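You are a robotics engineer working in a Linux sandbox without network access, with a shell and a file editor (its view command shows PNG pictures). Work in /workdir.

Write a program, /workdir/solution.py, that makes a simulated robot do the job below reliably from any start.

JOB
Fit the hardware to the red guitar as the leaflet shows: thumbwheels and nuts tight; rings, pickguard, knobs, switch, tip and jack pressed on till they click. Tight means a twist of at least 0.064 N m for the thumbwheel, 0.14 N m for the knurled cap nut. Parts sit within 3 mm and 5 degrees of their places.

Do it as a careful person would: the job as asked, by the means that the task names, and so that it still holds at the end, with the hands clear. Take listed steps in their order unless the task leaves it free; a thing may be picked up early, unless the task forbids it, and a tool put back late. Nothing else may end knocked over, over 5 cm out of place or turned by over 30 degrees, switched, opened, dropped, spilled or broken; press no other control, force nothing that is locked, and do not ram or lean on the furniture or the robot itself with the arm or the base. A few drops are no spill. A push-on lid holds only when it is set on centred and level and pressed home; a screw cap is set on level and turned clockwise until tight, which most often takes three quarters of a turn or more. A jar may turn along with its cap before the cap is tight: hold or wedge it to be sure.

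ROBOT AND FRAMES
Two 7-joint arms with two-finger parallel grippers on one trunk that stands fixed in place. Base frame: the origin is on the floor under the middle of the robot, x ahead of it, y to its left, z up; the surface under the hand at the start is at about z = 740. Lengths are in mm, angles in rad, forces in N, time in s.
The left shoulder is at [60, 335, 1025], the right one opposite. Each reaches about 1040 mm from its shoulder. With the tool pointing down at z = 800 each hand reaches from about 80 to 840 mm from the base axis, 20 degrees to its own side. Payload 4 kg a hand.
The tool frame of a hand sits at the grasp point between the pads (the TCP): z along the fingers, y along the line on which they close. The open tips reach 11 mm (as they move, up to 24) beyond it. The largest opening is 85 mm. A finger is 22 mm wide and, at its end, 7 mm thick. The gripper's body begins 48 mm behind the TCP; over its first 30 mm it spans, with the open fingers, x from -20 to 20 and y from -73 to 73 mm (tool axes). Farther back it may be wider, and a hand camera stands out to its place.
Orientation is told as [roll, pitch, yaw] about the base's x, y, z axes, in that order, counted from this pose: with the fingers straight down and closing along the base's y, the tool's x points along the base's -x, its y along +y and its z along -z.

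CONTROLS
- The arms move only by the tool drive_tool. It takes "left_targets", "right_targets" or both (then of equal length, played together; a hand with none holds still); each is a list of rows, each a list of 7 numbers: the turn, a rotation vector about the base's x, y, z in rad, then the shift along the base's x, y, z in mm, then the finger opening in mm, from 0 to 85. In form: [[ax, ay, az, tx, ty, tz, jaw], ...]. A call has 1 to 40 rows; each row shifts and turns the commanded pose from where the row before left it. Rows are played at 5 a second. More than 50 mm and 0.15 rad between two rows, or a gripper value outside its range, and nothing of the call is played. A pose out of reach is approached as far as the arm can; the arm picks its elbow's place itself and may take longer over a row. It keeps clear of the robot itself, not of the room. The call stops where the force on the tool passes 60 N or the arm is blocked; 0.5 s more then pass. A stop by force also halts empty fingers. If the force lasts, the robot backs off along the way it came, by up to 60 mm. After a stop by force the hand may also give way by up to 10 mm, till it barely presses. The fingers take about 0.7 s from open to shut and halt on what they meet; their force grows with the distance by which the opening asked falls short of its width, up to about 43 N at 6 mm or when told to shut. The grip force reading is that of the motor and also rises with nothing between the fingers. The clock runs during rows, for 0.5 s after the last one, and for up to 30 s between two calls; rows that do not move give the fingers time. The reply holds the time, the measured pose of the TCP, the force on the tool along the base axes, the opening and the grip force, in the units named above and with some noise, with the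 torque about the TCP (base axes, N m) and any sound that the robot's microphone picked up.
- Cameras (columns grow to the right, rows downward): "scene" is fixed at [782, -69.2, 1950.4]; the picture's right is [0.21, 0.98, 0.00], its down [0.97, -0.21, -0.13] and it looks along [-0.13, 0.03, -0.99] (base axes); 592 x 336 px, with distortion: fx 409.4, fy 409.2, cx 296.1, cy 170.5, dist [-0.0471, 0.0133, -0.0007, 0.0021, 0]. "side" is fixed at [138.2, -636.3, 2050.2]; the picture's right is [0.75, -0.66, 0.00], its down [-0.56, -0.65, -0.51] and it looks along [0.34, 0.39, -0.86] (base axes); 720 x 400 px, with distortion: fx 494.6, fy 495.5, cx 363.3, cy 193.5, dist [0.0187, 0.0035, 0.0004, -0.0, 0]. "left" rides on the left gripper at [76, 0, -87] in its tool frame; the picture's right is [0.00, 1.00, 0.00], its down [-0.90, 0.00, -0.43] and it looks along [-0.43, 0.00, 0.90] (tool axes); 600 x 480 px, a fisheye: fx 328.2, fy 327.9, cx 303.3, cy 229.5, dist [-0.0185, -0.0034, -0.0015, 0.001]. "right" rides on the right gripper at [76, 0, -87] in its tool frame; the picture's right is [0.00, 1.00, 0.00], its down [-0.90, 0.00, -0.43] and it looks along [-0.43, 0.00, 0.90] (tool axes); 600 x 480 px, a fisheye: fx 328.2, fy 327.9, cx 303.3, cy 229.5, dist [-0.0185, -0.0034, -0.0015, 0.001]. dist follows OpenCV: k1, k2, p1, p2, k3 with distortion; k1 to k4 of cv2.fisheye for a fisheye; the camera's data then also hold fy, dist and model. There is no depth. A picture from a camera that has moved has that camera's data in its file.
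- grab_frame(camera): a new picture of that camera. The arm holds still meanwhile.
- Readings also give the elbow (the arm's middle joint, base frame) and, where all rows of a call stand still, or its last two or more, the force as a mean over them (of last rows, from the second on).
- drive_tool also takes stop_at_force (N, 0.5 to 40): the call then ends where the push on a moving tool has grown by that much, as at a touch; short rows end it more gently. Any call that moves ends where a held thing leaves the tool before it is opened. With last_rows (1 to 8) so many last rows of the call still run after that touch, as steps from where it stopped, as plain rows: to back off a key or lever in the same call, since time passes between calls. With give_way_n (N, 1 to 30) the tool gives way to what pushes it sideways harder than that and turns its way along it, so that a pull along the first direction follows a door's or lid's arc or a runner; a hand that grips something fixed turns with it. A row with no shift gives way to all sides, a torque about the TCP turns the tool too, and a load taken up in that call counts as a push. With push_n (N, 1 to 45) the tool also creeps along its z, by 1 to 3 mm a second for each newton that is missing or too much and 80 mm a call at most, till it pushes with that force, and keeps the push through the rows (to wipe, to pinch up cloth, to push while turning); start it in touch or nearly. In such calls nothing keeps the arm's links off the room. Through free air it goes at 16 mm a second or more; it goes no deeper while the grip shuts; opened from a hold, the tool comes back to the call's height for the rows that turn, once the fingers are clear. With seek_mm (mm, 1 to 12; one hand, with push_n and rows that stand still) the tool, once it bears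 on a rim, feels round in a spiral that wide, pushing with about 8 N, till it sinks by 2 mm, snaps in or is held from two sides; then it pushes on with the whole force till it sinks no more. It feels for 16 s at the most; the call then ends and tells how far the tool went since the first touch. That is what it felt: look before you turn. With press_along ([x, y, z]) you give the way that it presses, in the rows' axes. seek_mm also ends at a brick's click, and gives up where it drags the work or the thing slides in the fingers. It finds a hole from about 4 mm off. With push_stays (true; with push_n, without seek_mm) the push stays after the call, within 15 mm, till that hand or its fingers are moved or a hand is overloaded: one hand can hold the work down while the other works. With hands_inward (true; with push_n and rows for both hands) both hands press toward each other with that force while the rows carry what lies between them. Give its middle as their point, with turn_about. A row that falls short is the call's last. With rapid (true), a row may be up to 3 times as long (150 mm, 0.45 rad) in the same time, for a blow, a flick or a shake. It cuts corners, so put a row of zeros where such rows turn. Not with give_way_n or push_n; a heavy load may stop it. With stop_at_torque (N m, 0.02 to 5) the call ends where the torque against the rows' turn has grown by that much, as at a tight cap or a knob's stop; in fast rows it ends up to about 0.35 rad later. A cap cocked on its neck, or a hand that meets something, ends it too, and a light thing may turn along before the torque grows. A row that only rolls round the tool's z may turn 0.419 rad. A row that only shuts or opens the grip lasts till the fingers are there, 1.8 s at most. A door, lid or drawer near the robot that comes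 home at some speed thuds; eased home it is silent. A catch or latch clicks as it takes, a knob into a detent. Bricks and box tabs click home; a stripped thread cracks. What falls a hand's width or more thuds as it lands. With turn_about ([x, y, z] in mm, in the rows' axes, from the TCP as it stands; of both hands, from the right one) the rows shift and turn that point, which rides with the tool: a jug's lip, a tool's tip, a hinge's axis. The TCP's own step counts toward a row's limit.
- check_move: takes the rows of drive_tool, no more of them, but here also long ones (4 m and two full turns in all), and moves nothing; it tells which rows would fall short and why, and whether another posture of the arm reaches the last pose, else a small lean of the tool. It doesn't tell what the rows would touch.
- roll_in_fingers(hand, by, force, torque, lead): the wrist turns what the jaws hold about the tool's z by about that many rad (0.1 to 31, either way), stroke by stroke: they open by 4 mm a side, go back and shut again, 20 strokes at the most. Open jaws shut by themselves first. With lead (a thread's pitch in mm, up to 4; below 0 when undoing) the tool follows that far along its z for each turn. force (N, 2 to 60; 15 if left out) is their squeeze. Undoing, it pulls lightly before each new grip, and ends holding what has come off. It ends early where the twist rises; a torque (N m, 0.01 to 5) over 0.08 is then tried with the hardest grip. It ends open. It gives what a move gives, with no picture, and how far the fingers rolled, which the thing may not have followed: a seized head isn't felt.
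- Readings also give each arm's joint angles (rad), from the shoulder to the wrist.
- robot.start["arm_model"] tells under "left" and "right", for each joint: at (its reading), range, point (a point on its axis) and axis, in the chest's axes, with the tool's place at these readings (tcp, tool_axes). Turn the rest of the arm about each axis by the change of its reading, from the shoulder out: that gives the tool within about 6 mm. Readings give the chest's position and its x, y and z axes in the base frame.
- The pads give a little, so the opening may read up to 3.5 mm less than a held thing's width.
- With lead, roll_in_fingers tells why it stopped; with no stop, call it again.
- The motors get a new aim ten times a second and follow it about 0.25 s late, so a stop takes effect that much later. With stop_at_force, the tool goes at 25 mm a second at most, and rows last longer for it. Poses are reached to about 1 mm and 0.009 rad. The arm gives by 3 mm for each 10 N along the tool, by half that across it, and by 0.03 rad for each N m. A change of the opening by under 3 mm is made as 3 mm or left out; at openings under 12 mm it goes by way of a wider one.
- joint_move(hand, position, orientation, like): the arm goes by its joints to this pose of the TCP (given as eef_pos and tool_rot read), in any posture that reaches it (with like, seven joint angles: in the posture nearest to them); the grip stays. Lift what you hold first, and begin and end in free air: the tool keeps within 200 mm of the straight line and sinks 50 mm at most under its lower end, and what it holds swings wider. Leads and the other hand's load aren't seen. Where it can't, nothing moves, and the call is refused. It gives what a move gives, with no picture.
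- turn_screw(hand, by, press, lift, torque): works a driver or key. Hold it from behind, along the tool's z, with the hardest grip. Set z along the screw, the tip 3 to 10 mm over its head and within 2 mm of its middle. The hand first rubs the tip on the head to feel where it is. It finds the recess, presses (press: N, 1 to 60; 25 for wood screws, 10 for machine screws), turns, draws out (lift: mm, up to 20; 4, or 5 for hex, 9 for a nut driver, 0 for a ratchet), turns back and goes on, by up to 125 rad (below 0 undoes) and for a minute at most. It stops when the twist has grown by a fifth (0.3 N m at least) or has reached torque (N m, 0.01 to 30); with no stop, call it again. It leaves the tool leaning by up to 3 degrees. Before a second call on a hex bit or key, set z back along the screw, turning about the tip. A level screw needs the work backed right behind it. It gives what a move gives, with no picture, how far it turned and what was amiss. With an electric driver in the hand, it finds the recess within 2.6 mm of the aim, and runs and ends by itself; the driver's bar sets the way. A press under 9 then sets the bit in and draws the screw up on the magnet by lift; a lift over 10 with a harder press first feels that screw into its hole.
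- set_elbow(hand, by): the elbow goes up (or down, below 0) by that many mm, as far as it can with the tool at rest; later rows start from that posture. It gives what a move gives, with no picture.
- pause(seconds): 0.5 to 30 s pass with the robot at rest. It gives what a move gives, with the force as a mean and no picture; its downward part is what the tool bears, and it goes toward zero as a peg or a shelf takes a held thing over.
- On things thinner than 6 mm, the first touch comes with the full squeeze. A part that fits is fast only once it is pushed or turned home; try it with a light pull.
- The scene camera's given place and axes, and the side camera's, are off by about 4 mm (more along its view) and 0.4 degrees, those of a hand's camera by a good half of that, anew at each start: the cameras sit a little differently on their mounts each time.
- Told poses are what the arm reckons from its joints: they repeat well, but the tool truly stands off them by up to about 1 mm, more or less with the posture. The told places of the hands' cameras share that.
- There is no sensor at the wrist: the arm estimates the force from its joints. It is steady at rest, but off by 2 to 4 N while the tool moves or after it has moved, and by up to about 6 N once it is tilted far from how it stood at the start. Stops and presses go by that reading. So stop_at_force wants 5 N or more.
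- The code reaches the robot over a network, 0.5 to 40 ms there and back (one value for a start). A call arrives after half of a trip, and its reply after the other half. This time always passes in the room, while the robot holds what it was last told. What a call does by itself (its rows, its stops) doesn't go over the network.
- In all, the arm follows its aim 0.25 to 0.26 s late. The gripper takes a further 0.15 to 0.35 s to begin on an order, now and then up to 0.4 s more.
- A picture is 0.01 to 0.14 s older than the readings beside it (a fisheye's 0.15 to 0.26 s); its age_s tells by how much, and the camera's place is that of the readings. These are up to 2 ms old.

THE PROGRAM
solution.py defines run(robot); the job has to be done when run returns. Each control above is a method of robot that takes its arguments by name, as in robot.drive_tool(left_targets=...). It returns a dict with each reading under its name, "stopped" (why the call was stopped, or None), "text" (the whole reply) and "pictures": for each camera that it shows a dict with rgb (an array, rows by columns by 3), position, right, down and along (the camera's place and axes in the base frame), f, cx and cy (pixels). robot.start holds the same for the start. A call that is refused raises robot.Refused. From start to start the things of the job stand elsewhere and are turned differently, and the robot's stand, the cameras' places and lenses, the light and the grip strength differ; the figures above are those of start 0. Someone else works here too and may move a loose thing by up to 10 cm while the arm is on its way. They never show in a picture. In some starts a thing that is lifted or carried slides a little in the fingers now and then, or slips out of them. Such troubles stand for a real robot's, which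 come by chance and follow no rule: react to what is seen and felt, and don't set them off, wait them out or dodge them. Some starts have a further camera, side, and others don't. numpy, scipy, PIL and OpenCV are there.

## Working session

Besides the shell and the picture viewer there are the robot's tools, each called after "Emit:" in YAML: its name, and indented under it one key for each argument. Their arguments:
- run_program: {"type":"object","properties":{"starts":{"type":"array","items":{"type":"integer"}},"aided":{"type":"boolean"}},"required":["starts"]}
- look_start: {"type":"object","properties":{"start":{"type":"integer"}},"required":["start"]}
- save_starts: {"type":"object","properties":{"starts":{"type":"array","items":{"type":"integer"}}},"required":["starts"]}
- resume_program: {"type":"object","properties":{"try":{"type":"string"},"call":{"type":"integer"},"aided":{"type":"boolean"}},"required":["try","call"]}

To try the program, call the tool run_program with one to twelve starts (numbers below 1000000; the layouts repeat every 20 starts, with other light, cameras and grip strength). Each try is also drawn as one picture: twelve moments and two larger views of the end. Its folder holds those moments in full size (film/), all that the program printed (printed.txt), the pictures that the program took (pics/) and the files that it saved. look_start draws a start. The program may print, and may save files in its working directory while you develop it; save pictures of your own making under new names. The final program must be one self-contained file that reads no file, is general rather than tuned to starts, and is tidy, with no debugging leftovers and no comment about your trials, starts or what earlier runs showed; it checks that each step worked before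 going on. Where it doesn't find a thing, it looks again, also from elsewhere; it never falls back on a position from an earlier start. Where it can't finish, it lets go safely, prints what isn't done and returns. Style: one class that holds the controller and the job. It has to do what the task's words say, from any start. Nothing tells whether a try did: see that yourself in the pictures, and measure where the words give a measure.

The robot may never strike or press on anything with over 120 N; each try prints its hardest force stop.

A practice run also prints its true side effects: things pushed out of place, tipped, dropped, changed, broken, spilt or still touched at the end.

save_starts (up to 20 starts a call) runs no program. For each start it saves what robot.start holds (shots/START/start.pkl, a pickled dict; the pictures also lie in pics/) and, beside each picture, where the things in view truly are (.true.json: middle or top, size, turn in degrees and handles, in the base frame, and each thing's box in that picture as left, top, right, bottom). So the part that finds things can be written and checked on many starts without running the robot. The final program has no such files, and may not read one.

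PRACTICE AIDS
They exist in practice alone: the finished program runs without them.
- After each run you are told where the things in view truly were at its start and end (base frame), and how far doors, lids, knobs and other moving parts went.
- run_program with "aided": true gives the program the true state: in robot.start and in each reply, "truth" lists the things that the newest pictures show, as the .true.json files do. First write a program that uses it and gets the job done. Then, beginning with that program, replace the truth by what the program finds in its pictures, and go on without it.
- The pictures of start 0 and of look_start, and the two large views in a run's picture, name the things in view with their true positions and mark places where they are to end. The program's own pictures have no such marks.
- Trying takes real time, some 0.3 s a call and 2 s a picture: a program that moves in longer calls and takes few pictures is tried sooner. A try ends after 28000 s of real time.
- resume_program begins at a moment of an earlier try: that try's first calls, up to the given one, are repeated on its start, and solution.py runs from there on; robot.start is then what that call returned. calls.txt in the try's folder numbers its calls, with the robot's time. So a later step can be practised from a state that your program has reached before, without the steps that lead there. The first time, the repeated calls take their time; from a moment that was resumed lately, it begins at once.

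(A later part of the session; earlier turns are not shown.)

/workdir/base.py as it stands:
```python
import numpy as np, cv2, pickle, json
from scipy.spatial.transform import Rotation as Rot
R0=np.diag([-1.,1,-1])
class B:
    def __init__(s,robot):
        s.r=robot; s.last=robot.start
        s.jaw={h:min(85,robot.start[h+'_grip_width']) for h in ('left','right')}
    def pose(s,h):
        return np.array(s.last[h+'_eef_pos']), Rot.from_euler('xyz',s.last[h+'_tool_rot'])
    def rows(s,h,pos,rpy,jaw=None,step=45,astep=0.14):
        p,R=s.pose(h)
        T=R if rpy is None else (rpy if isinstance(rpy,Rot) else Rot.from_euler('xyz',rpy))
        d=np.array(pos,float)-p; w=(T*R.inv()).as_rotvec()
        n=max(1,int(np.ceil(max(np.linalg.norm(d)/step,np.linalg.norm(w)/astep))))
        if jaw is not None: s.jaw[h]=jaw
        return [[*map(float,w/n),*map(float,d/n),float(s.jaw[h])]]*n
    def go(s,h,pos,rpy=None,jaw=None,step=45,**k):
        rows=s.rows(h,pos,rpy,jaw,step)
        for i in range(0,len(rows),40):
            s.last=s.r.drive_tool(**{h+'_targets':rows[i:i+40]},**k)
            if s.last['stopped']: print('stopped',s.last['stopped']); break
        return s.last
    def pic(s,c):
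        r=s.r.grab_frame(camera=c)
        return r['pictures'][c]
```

Emit:
run_program:
  starts: [0]
  aided: true

```text
start 0: the program ran to its end; ended at 18 s after 21 calls; force stops 0; side effects: none; picture: runs/003_start0/film.png
truly, at the start (base frame, mm): painted guitar middle [676.0, -52.0, 773.0], turned -89.0 degrees; covered pickup middle [501.0, 391.0, 763.0], turned 115.0 degrees; twin-coil pickup middle [653.0, 370.0, 763.0], turned -128.0 degrees; slim pickup middle [534.0, 260.0, 763.0], turned -54.0 degrees; control plate middle [711.0, 218.0, 764.0], turned 0.0 degrees; saddle bridge middle [556.0, -325.0, 755.0], turned -90.0 degrees; tailpiece bar middle [876.0, -352.0, 748.0], turned -148.0 degrees; pickup ring middle [692.0, 498.0, 744.0], turned -87.0 degrees; pickup ring middle [654.0, 292.0, 752.0], turned -90.0 degrees; control knob middle [639.0, -385.0, 756.0], turned -90.0 degrees; control knob middle [743.0, -406.0, 756.0], turned -174.0 degrees; control knob middle [522.0, -551.0, 748.0], turned 158.0 degrees; pickguard middle [813.0, 311.0, 752.0], turned -166.0 degrees; thumbwheel middle [558.0, -366.0, 752.0], turned 158.0 degrees; knurled cap nut middle [803.0, -448.0, 755.0], turned -134.0 degrees; thumbwheel middle [580.0, -430.0, 752.0], turned -153.0 degrees
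truly, at the end (base frame, mm): painted guitar middle [676.0, -52.0, 773.0], turned -89.0 degrees; covered pickup middle [501.0, 391.0, 763.0], turned 115.0 degrees; twin-coil pickup middle [653.0, 370.0, 763.0], turned -128.0 degrees; slim pickup middle [534.0, 260.0, 763.0], turned -54.0 degrees; control plate middle [711.0, 218.0, 764.0], turned 0.0 degrees; saddle bridge middle [556.0, -325.0, 755.0], turned -90.0 degrees; tailpiece bar middle [876.0, -352.0, 748.0], turned -148.0 degrees; pickup ring middle [692.0, 498.0, 744.0], turned -87.0 degrees; pickup ring middle [654.0, 292.0, 752.0], turned -90.0 degrees; control knob middle [639.0, -385.0, 756.0], turned -90.0 degrees; control knob middle [743.0, -406.0, 756.0], turned -174.0 degrees; control knob middle [522.0, -551.0, 748.0], turned 158.0 degrees; pickguard middle [813.0, 311.0, 752.0], turned -166.0 degrees; thumbwheel middle [558.0, -366.0, 752.0], turned 158.0 degrees; knurled cap nut middle [803.0, -448.0, 755.0], turned -134.0 degrees; thumbwheel middle [580.0, -430.0, 752.0], turned -153.0 degrees
clock: 2.0
left_eef_pos: [423.0, 400.1, 1073.4]
left_tool_rot: [-0.003, -0.002, 0.0]
left_contact_force: [-1.8, -1.6, 0.0]
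left_wrist_torque: [0.22, -0.18, 0.02]
left_grip_width: 85.3
left_grasp_force: 0.1
left_joint angles: [-1.018, 0.29, -1.073, 1.588, 0.253, 1.414, 3.063]
left_elbow: [113.2, 431.9, 1430.0]
right_eef_pos: [496.9, -217.9, 1015.6]
right_tool_rot: [0.0, 0.002, 0.003]
right_contact_force: [-0.2, 0.7, 0.2]
right_wrist_torque: [-0.11, -0.02, 0.08]
right_grip_width: 85.3
right_grasp_force: 0.1
right_joint angles: [-0.34, 0.534, -0.958, 1.48, 0.44, 1.356, 2.499]
right_elbow: [255.1, -408.0, 1388.9]
left joints allow a turn about the tool's z of: [0.873, -6.283]
chest position: [0.2, 0.2, 1024.8]
chest axes: [[1.0, 0.0, 0.0], [0.0, 1.0, 0.0], [0.0, 0.0, 1.0]]
dict_keys(['stopped', 'text', 'clock', 'left_eef_pos', 'left_tool_rot', 'left_contact_force', 'left_wrist_torque', 'left_grip_width', 'left_grasp_force', 'left_joint angles', 'left_elbow', 'right_eef_pos', 'right_tool_rot', 'right_contact_force', 'right_wrist_torque', 'right_grip_width', 'right_grasp_force', 'right_joint angles', 'right_elbow', "left joints allow a turn about the tool's z of", 'chest position', 'chest axes', 'truth', 'pictures']) dict_keys([])
[ 821.37506372  -57.08       1031.40314958] [820.8, -56.2, 1032.6] [-0.005, -0.949, 0.002]
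[ 994.17506372 -187.01       1031.89314958] [995.1, -187.5, 1030.9] [0.004, -0.95, 0.004]
[ 985.77506372  -47.01       1031.89314958] [987.4, -106.1, 1031.2] [0.0, -0.958, -0.004]
[ 977.37506372   92.99       1031.89314958] [986.3, -96.7, 1030.6] [0.003, -0.96, -0.002]
[939.57506372  90.65       950.26314958] [967.9, -31.8, 1002.2] [0.003, -0.96, -0.002]
[947.97506372 -49.35       950.26314958] [948.3, -50.3, 951.2] [0.005, -0.953, -0.005]
[ 956.37506372 -189.35        950.26314958] [956.4, -188.0, 949.0] [0.004, -0.946, 0.002]
[ 922.77506372 -191.43        877.70314958] [922.1, -191.9, 878.7] [0.002, -0.953, -0.006]
[914.37506372 -51.43       877.70314958] [915.4, -52.4, 877.6] [-0.009, -0.949, 0.007]
[905.97506372  88.57       877.70314958] [905.4, 87.8, 877.8] [-0.005, -0.946, 0.005]
taken dict_keys(['stopped', 'text', 'taken', 'truth', 'pictures'])
```

```bash
cd /workdir; ls runs/003_start0 runs/003_start0/*/; cat runs/003_start0/calls.txt; python3 -c "
import cv2,glob,numpy as np
fs=sorted(glob.glob('runs/003_start0/pics/*right.png'))
print(fs)
ims=[cv2.imread(f)[::-1,::-1] for f in fs][-10:]
cv2.imwrite('v/a.png',np.vstack([np.hstack(ims[0:2]),np.hstack(ims[2:4])]))
cv2.imwrite('v/b.png',np.vstack([np.hstack(ims[4:7]),np.hstack(ims[7:10])]))
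"
```

```text
runs/003_start0:
calls.txt
film
film.png
pics
printed.txt
solution.py

runs/003_start0/film/:
00_0s.png
01_0s.png
02_6s.png
03_6s.png
04_6s.png
05_6s.png
06_13s.png
07_13s.png
08_13s.png
09_13s.png
10_18s.png
11_18s.png

runs/003_start0/pics/:
000_left.json
000_left.png
000_right.json
000_right.png
000_scene.json
000_scene.png
000_side.json
000_side.png
003_right.json
003_right.png
006_right.json
006_right.png
008_right.json
008_right.png
010_right.json
010_right.png
012_right.json
012_right.png
014_right.json
014_right.png
017_right.json
017_right.png
019_right.json
019_right.png
021_right.json
021_right.png
023_right.json
023_right.png
1 2.0 s drive_tool
2 4.3 s drive_tool
3 4.3 s grab_frame
4 6.1 s drive_tool
5 6.2 s grab_frame
6 7.5 s drive_tool
7 7.5 s grab_frame
8 8.4 s drive_tool
9 8.4 s grab_frame
10 9.5 s drive_tool
11 9.5 s grab_frame
12 10.9 s drive_tool
13 10.9 s grab_frame
14 13.0 s drive_tool
15 13.0 s grab_frame
16 14.3 s drive_tool
17 14.3 s grab_frame
18 16.4 s drive_tool
19 16.4 s grab_frame
20 17.8 s drive_tool
21 17.8 s grab_frame
['runs/003_start0/pics/000_right.png', 'runs/003_start0/pics/003_right.png', 'runs/003_start0/pics/006_right.png', 'runs/003_start0/pics/008_right.png', 'runs/003_start0/pics/010_right.png', 'runs/003_start0/pics/012_right.png', 'runs/003_start0/pics/014_right.png', 'runs/003_start0/pics/017_right.png', 'runs/003_start0/pics/019_right.png', 'runs/003_start0/pics/021_right.png', 'runs/003_start0/pics/023_right.png']
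```

View /workdir/v/a.png

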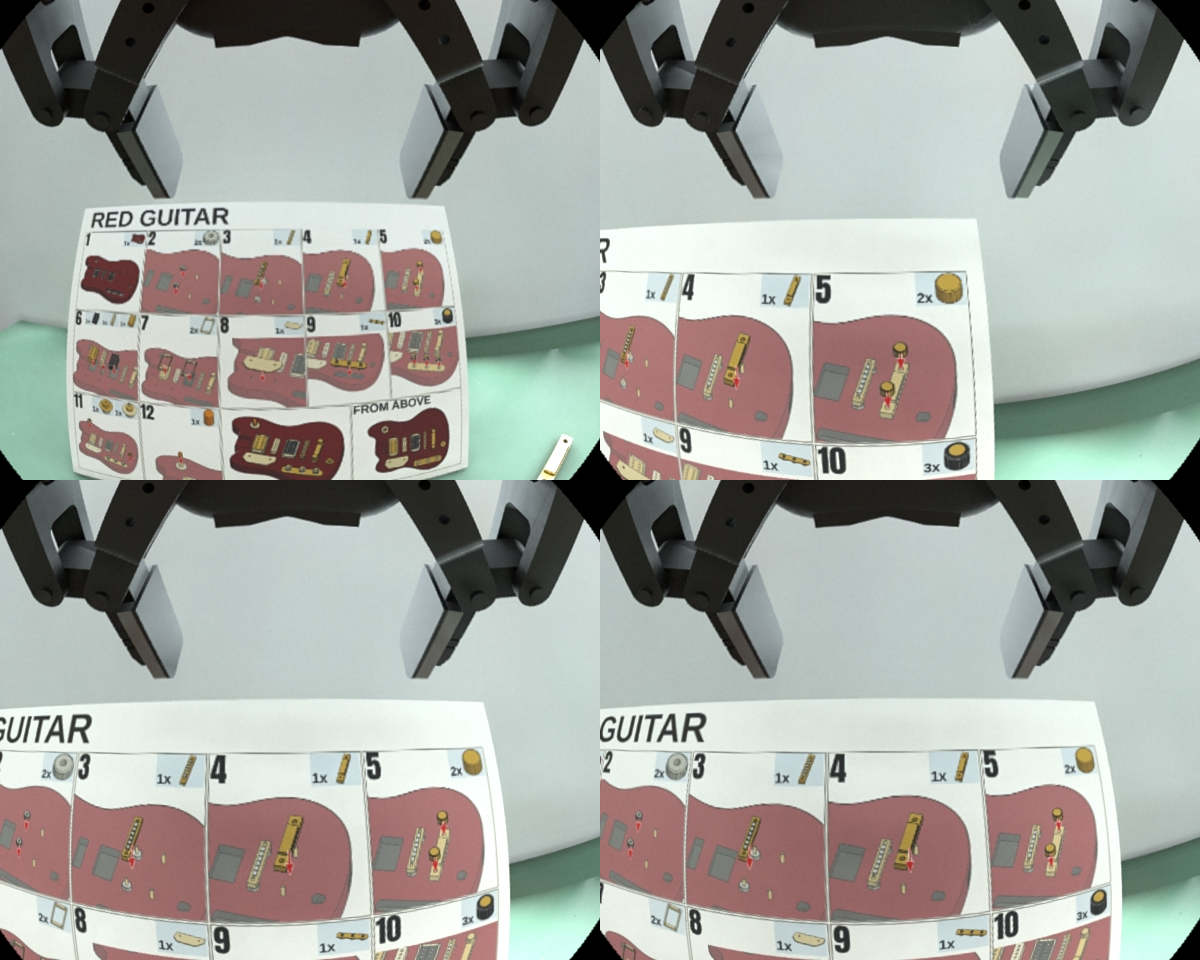

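View /workdir/v/b.png

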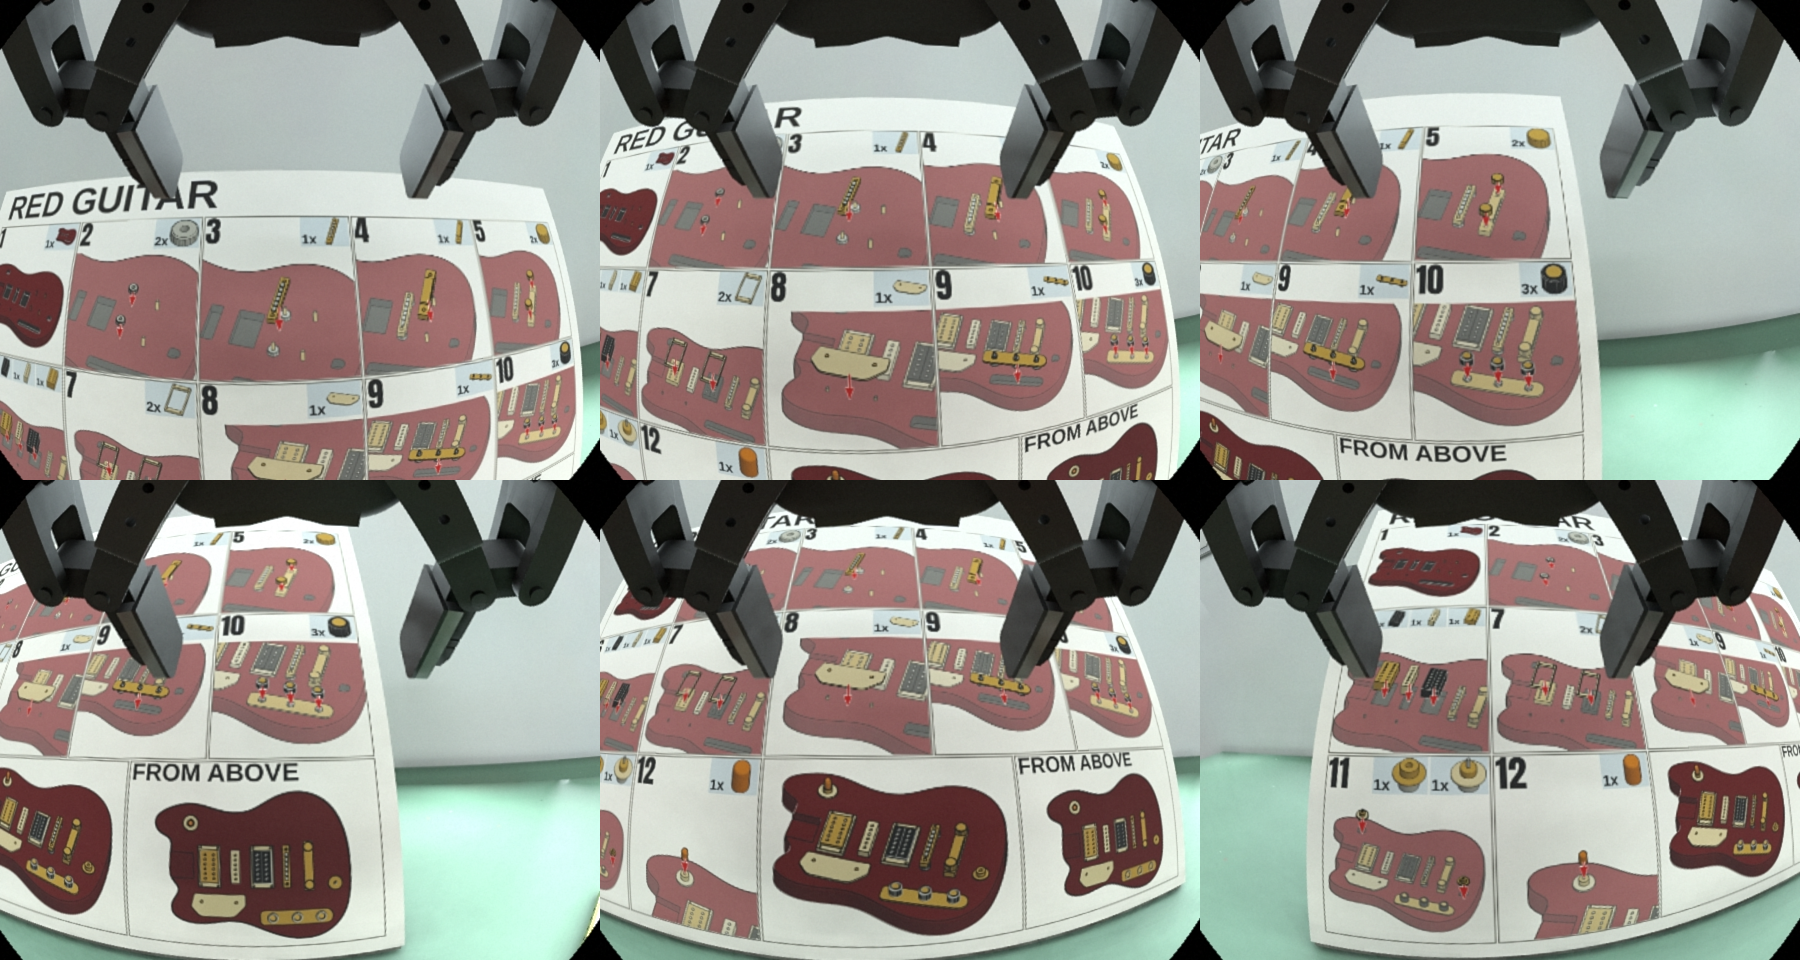

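```bash
cd /workdir; python3 -c "
import cv2,glob,numpy as np
L=lambda n:cv2.imread(f'runs/003_start0/pics/{n}_right.png')[::-1,::-1]
a=cv2.resize(L('019')[270:470,130:380],None,fx=3.6,fy=3.6,interpolation=cv2.INTER_CUBIC)
b=cv2.resize(L('021')[270:470,160:410],None,fx=3.6,fy=3.6,interpolation=cv2.INTER_CUBIC)
c=cv2.resize(L('023')[270:470,115:365],None,fx=3.6,fy=3.6,interpolation=cv2.INTER_CUBIC)
d=cv2.resize(L('023')[100:300,140:390],None,fx=3.6,fy=3.6,interpolation=cv2.INTER_CUBIC)
cv2.imwrite('v/a.png',np.vstack([np.hstack([a,b]),np.hstack([c,d])]))
"
```

```text
(no output)
```

View /workdir/v/a.png

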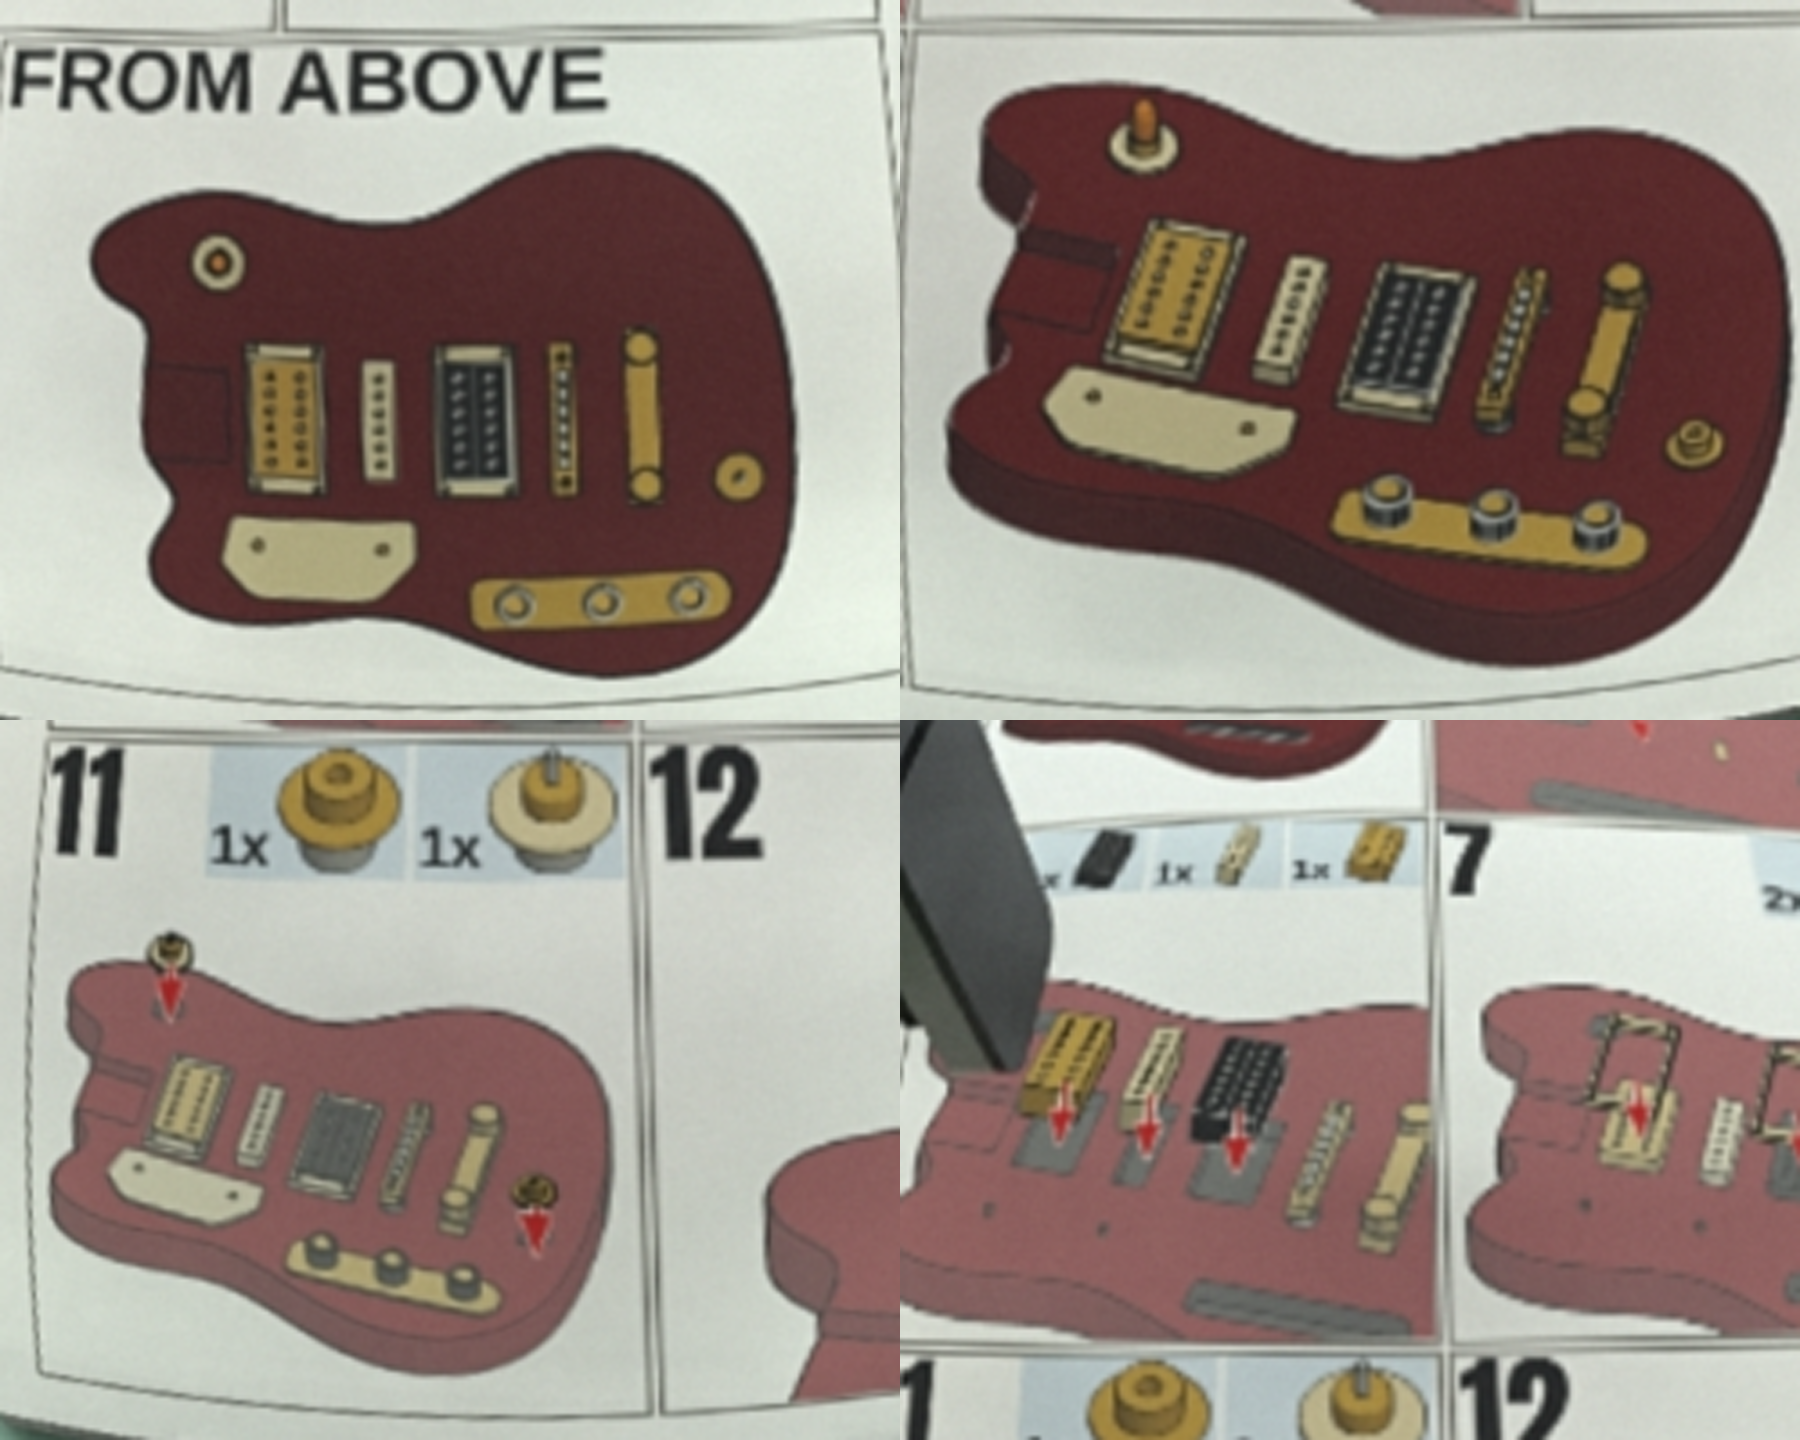

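```bash
cd /workdir; cat > t1.py <<'EOF'
def run(robot):
    b=B(robot)
    b.go('left',[423,400,1073],[0,0,0])
    for p in [(680,-50,950),(700,-140,840),(700,-30,830),(740,60,830),(620,-140,830),(620,40,830),(680,-430,900),(600,-380,790),(600,-530,790),(690,-460,790),(790,-420,790),(900,-360,800)]:
        r=b.go('right',p,[0,0,0])
        print(p,r['right_eef_pos'],r['right_tool_rot'],r['right_joint angles'],r.get("right joints allow a turn about the tool's z of"))
        r=robot.grab_frame(camera='right')
    b.go('right',[600,-400,1000],[0,0,0])
    for p in [(680,350,920),(560,270,810),(540,390,810),(690,330,810),(720,500,800),(750,220,820),(850,310,810)]:
        r=b.go('left',p,[0,0,0])
        print(p,r['left_eef_pos'],r['left_tool_rot'],r['left_joint angles'],r.get("left joints allow a turn about the tool's z of"))
        r=robot.grab_frame(camera='left')
    print(r['truth'])
EOF
cat base.py t1.py > solution.py
```

```text
(no output)
```

Emit:
run_program:
  starts: [0]
  aided: true

```text
start 0: the program ran to its end; ended at 37 s after 40 calls; force stops 0; side effects: none; picture: runs/004_start0/film.png
truly, at the start (base frame, mm): painted guitar middle [676.0, -52.0, 773.0], turned -89.0 degrees; covered pickup middle [501.0, 391.0, 763.0], turned 115.0 degrees; twin-coil pickup middle [653.0, 370.0, 763.0], turned -128.0 degrees; slim pickup middle [534.0, 260.0, 763.0], turned -54.0 degrees; control plate middle [711.0, 218.0, 764.0], turned 0.0 degrees; saddle bridge middle [556.0, -325.0, 755.0], turned -90.0 degrees; tailpiece bar middle [876.0, -352.0, 748.0], turned -148.0 degrees; pickup ring middle [692.0, 498.0, 744.0], turned -87.0 degrees; pickup ring middle [654.0, 292.0, 752.0], turned -90.0 degrees; control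 knob middle [639.0, -385.0, 756.0], turned -90.0 degrees; control knob middle [743.0, -406.0, 756.0], turned -174.0 degrees; control knob middle [522.0, -551.0, 748.0], turned 158.0 degrees; pickguard middle [813.0, 311.0, 752.0], turned -166.0 degrees; thumbwheel middle [558.0, -366.0, 752.0], turned 158.0 degrees; knurled cap nut middle [803.0, -448.0, 755.0], turned -134.0 degrees; thumbwheel middle [580.0, -430.0, 752.0], turned -153.0 degrees
truly, at the end (base frame, mm): painted guitar middle [676.0, -52.0, 773.0], turned -89.0 degrees; covered pickup middle [501.0, 391.0, 763.0], turned 115.0 degrees; twin-coil pickup middle [653.0, 370.0, 763.0], turned -128.0 degrees; slim pickup middle [534.0, 260.0, 763.0], turned -54.0 degrees; control plate middle [711.0, 218.0, 764.0], turned 0.0 degrees; saddle bridge middle [556.0, -325.0, 755.0], turned -90.0 degrees; tailpiece bar middle [876.0, -352.0, 748.0], turned -148.0 degrees; pickup ring middle [692.0, 498.0, 744.0], turned -87.0 degrees; pickup ring middle [654.0, 292.0, 752.0], turned -90.0 degrees; control knob middle [693.0, -425.0, 756.0], turned -94.0 degrees; control knob middle [743.0, -406.0, 756.0], turned -174.0 degrees; control knob middle [522.0, -551.0, 748.0], turned 158.0 degrees; pickguard middle [813.0, 311.0, 752.0], turned -166.0 degrees; thumbwheel middle [558.0, -366.0, 752.0], turned 158.0 degrees; knurled cap nut middle [803.0, -448.0, 755.0], turned -134.0 degrees; thumbwheel middle [580.0, -430.0, 752.0], turned -153.0 degrees
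0.002, 0.002] [-0.021, 1.288, -0.908, 0.552, 0.869, 1.499, 2.733] [0.349, -5.934]
(850, 310, 810) [785.0, 251.4, 817.2] [-0.002, -0.004, -0.002] [0.103, 1.438, -0.88, 0.028, 0.876, 1.682, 3.019] [0.0, -5.934]
[{'name': 'painted guitar', 'centre': [676.0, -52.0, 773.0], 'size': [415.0, 320.0, 67.0], 'yaw': -89.0, 'tilt': 0, 'foot_top_z': [740.0, 807.0]}, {'name': 'covered pickup', 'centre': [501.0, 391.0, 763.0], 'size': [38.0, 70.0, 30.0], 'yaw': 115.0, 'tilt': 0, 'foot_top_z': [748.0, 778.0]}, {'name': 'twin-coil pickup', 'centre': [653.0, 370.0, 763.0], 'size': [38.0, 70.0, 30.0], 'yaw': -128.0, 'tilt': 0, 'foot_top_z': [748.0, 778.0]}, {'name': 'slim pickup', 'centre': [534.0, 260.0, 763.0], 'size': [18.0, 70.0, 30.0], 'yaw': -54.0, 'tilt': 0, 'foot_top_z': [748.0, 778.0]}, {'name': 'control plate', 'centre': [711.0, 218.0, 764.0], 'size': [150.0, 32.0, 33.0], 'yaw': 0.0, 'tilt': 0, 'foot_top_z': [748.0, 781.0]}, {'name': 'saddle bridge', 'centre': [556.0, -325.0, 755.0], 'size': [14.0, 90.0, 14.0], 'yaw': -90.0, 'tilt': 0, 'foot_top_z': [748.0, 761.0]}, {'name': 'tailpiece bar', 'centre': [876.0, -352.0, 748.0], 'size': [19.0, 106.0, 17.0], 'yaw': -148.0, 'tilt': 0, 'foot_top_z': [740.0, 757.0]}, {'name': 'pickup ring', 'centre': [692.0, 498.0, 744.0], 'size': [47.0, 90.0, 8.0], 'yaw': -87.0, 'tilt': 0, 'foot_top_z': [740.0, 748.0]}, {'name': 'pickup ring', 'centre': [654.0, 292.0, 752.0], 'size': [47.0, 90.0, 8.0], 'yaw': -90.0, 'tilt': 0, 'foot_top_z': [748.0, 756.0]}, {'name': 'control knob', 'centre': [693.0, -425.0, 756.0], 'size': [22.0, 22.0, 17.0], 'yaw': -94.0, 'tilt': 0, 'foot_top_z': [748.0, 765.0]}, {'name': 'control knob', 'centre': [743.0, -406.0, 756.0], 'size': [22.0, 22.0, 17.0], 'yaw': -174.0, 'tilt': 0, 'foot_top_z': [748.0, 765.0]}, {'name': 'control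 knob', 'centre': [522.0, -551.0, 748.0], 'size': [22.0, 22.0, 17.0], 'yaw': 158.0, 'tilt': 0, 'foot_top_z': [740.0, 757.0]}, {'name': 'pickguard', 'centre': [813.0, 311.0, 752.0], 'size': [115.0, 50.0, 12.0], 'yaw': -166.0, 'tilt': 10, 'foot_top_z': [736.0, 768.0]}, {'name': 'thumbwheel', 'centre': [558.0, -366.0, 752.0], 'size': [18.0, 18.0, 8.0], 'yaw': 158.0, 'tilt': 0, 'foot_top_z': [748.0, 756.0]}, {'name': 'knurled cap nut', 'centre': [803.0, -448.0, 755.0], 'size': [21.0, 21.0, 14.0], 'yaw': -134.0, 'tilt': 0, 'foot_top_z': [748.0, 762.0]}, {'name': 'thumbwheel', 'centre': [580.0, -430.0, 752.0], 'size': [18.0, 18.0, 8.0], 'yaw': -153.0, 'tilt': 0, 'foot_top_z': [748.0, 756.0]}]
```

```bash
cd /workdir; cut -c1-220 runs/004_start0/printed.txt | head -20; cat > mont.py <<'EOF'
import cv2,glob,numpy as np,sys
def mont(ims,cols,out,flip=False):
    h=max(i.shape[0] for i in ims); w=max(i.shape[1] for i in ims)
    ims=[cv2.copyMakeBorder(i[::-1,::-1] if flip else i,0,h-i.shape[0],0,w-i.shape[1],cv2.BORDER_CONSTANT) for i in ims]
    while len(ims)%cols: ims.append(np.zeros_like(ims[0]))
    cv2.imwrite(out,np.vstack([np.hstack(ims[j:j+cols]) for j in range(0,len(ims),cols)]))
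EOF
python3 -c "
from mont import *
fs=[f for f in sorted(glob.glob('runs/004_start0/pics/*.png')) if '000_' not in f]
print(fs)
ims=[cv2.imread(f) for f in fs]
mont(ims[:6],3,'v/a.png',True);mont(ims[6:12],3,'v/b.png',True);mont(ims[12:18],3,'v/c.png',True)
"
```

```text
(680, -50, 950) [680.0, -50.5, 950.1] [-0.001, 0.003, 0.003] [0.311, 1.126, -0.73, 0.386, 0.654, 1.721, 2.58] [5.76, -0.524]
(700, -140, 840) [700.1, -139.3, 839.4] [0.0, -0.005, -0.002] [0.072, 1.141, -0.721, 0.785, 0.66, 1.379, 2.573] [6.109, -0.524]
(700, -30, 830) [699.2, -30.8, 831.1] [-0.002, 0.0, -0.002] [0.319, 1.271, -0.684, 0.449, 0.651, 1.518, 2.543] [5.76, -0.524]
(740, 60, 830) [710.2, -5.7, 830.7] [0.004, 0.0, 0.0] [0.452, 1.41, -0.661, 0.042, 0.654, 1.696, 2.662] [5.585, -0.349]
(620, -140, 830) [619.9, -140.0, 830.6] [0.004, -0.002, -0.002] [-0.003, 0.981, -0.712, 1.222, 0.634, 1.155, 2.41] [6.283, -0.873]
(620, 40, 830) [619.9, 39.4, 828.7] [-0.012, -0.002, -0.002] [0.393, 1.155, -0.66, 0.754, 0.62, 1.377, 2.302] [5.76, -0.873]
(680, -430, 900) [680.8, -428.7, 900.3] [0.002, 0.002, 0.005] [-0.431, 0.993, -0.747, 0.929, 0.613, 1.407, 2.993] [6.283, -0.175]
(600, -380, 790) [599.7, -379.9, 790.8] [0.002, 0.002, 0.005] [-0.48, 0.962, -0.724, 1.461, 0.705, 0.991, 2.723] [6.283, -0.524]
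(600, -530, 790) [600.3, -530.1, 789.4] [0.002, 0.0, -0.004] [-0.712, 1.025, -0.735, 1.314, 0.71, 1.068, 3.019] [6.283, -0.175]
(690, -460, 790) [690.2, -460.8, 790.9] [0.0, 0.0, -0.004] [-0.471, 1.145, -0.716, 0.976, 0.686, 1.227, 2.993] [6.283, -0.175]
(790, -420, 790) [776.2, -425.2, 788.7] [0.001, -0.012, -0.002] [-0.267, 1.494, -1.625, 0.351, 1.595, 1.648, 3.054] [6.109, 0.0]
(900, -360, 800) [778.9, -422.4, 788.2] [0.001, -0.012, -0.002] [-0.246, 1.506, -1.716, 0.318, 1.688, 1.665, 3.068] [6.109, 0.0]
(680, 350, 920) [679.6, 348.8, 918.6] [0.0, 0.005, 0.0] [-0.318, 0.965, -0.777, 0.941, 0.62, 1.436, 2.848] [0.349, -6.283]
(560, 270, 810) [559.6, 270.8, 810.9] [0.003, -0.01, -0.005] [-0.311, 0.86, -0.735, 1.614, 0.691, 0.934, 2.471] [0.873, -6.283]
(540, 390, 810) [541.0, 390.1, 810.3] [-0.009, 0.0, 0.0] [-0.585, 0.846, -0.761, 1.67, 0.698, 0.918, 2.691] [0.698, -6.283]
(690, 330, 810) [689.5, 330.1, 808.4] [0.004, 0.01, 0.002] [-0.279, 1.1, -0.721, 1.023, 0.674, 1.241, 2.779] [0.349, -6.283]
(720, 500, 800) [719.9, 499.8, 801.2] [0.0, -0.002, 0.0] [-0.497, 1.278, -0.956, 0.721, 0.911, 1.421, 3.063] [0.0, -6.283]
(750, 220, 820) [749.7, 220.7, 819.3] [0.007, -0.002, 0.002] [-0.021, 1.288, -0.908, 0.552, 0.869, 1.499, 2.733] [0.349, -5.934]
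(850, 310, 810) [785.0, 251.4, 817.2] [-0.002, -0.004, -0.002] [0.103, 1.438, -0.88, 0.028, 0.876, 1.682, 3.019] [0.0, -5.934]
[{'name': 'painted guitar', 'centre': [676.0, -52.0, 773.0], 'size': [415.0, 320.0, 67.0], 'yaw': -89.0, 'tilt': 0, 'foot_top_z': [740.0, 807.0]}, {'name': 'covered pickup', 'centre': [501.0, 391.0, 763.0], 'size': [38.0
['runs/004_start0/pics/003_right.png', 'runs/004_start0/pics/006_right.png', 'runs/004_start0/pics/008_right.png', 'runs/004_start0/pics/010_right.png', 'runs/004_start0/pics/012_right.png', 'runs/004_start0/pics/015_right.png', 'runs/004_start0/pics/017_right.png', 'runs/004_start0/pics/019_right.png', 'runs/004_start0/pics/022_right.png', 'runs/004_start0/pics/024_right.png', 'runs/004_start0/pics/027_right.png', 'runs/004_start0/pics/029_right.png', 'runs/004_start0/pics/032_left.png', 'runs/004_start0/pics/035_left.png', 'runs/004_start0/pics/037_left.png', 'runs/004_start0/pics/039_left.png', 'runs/004_start0/pics/041_left.png', 'runs/004_start0/pics/044_left.png', 'runs/004_start0/pics/046_left.png']
```

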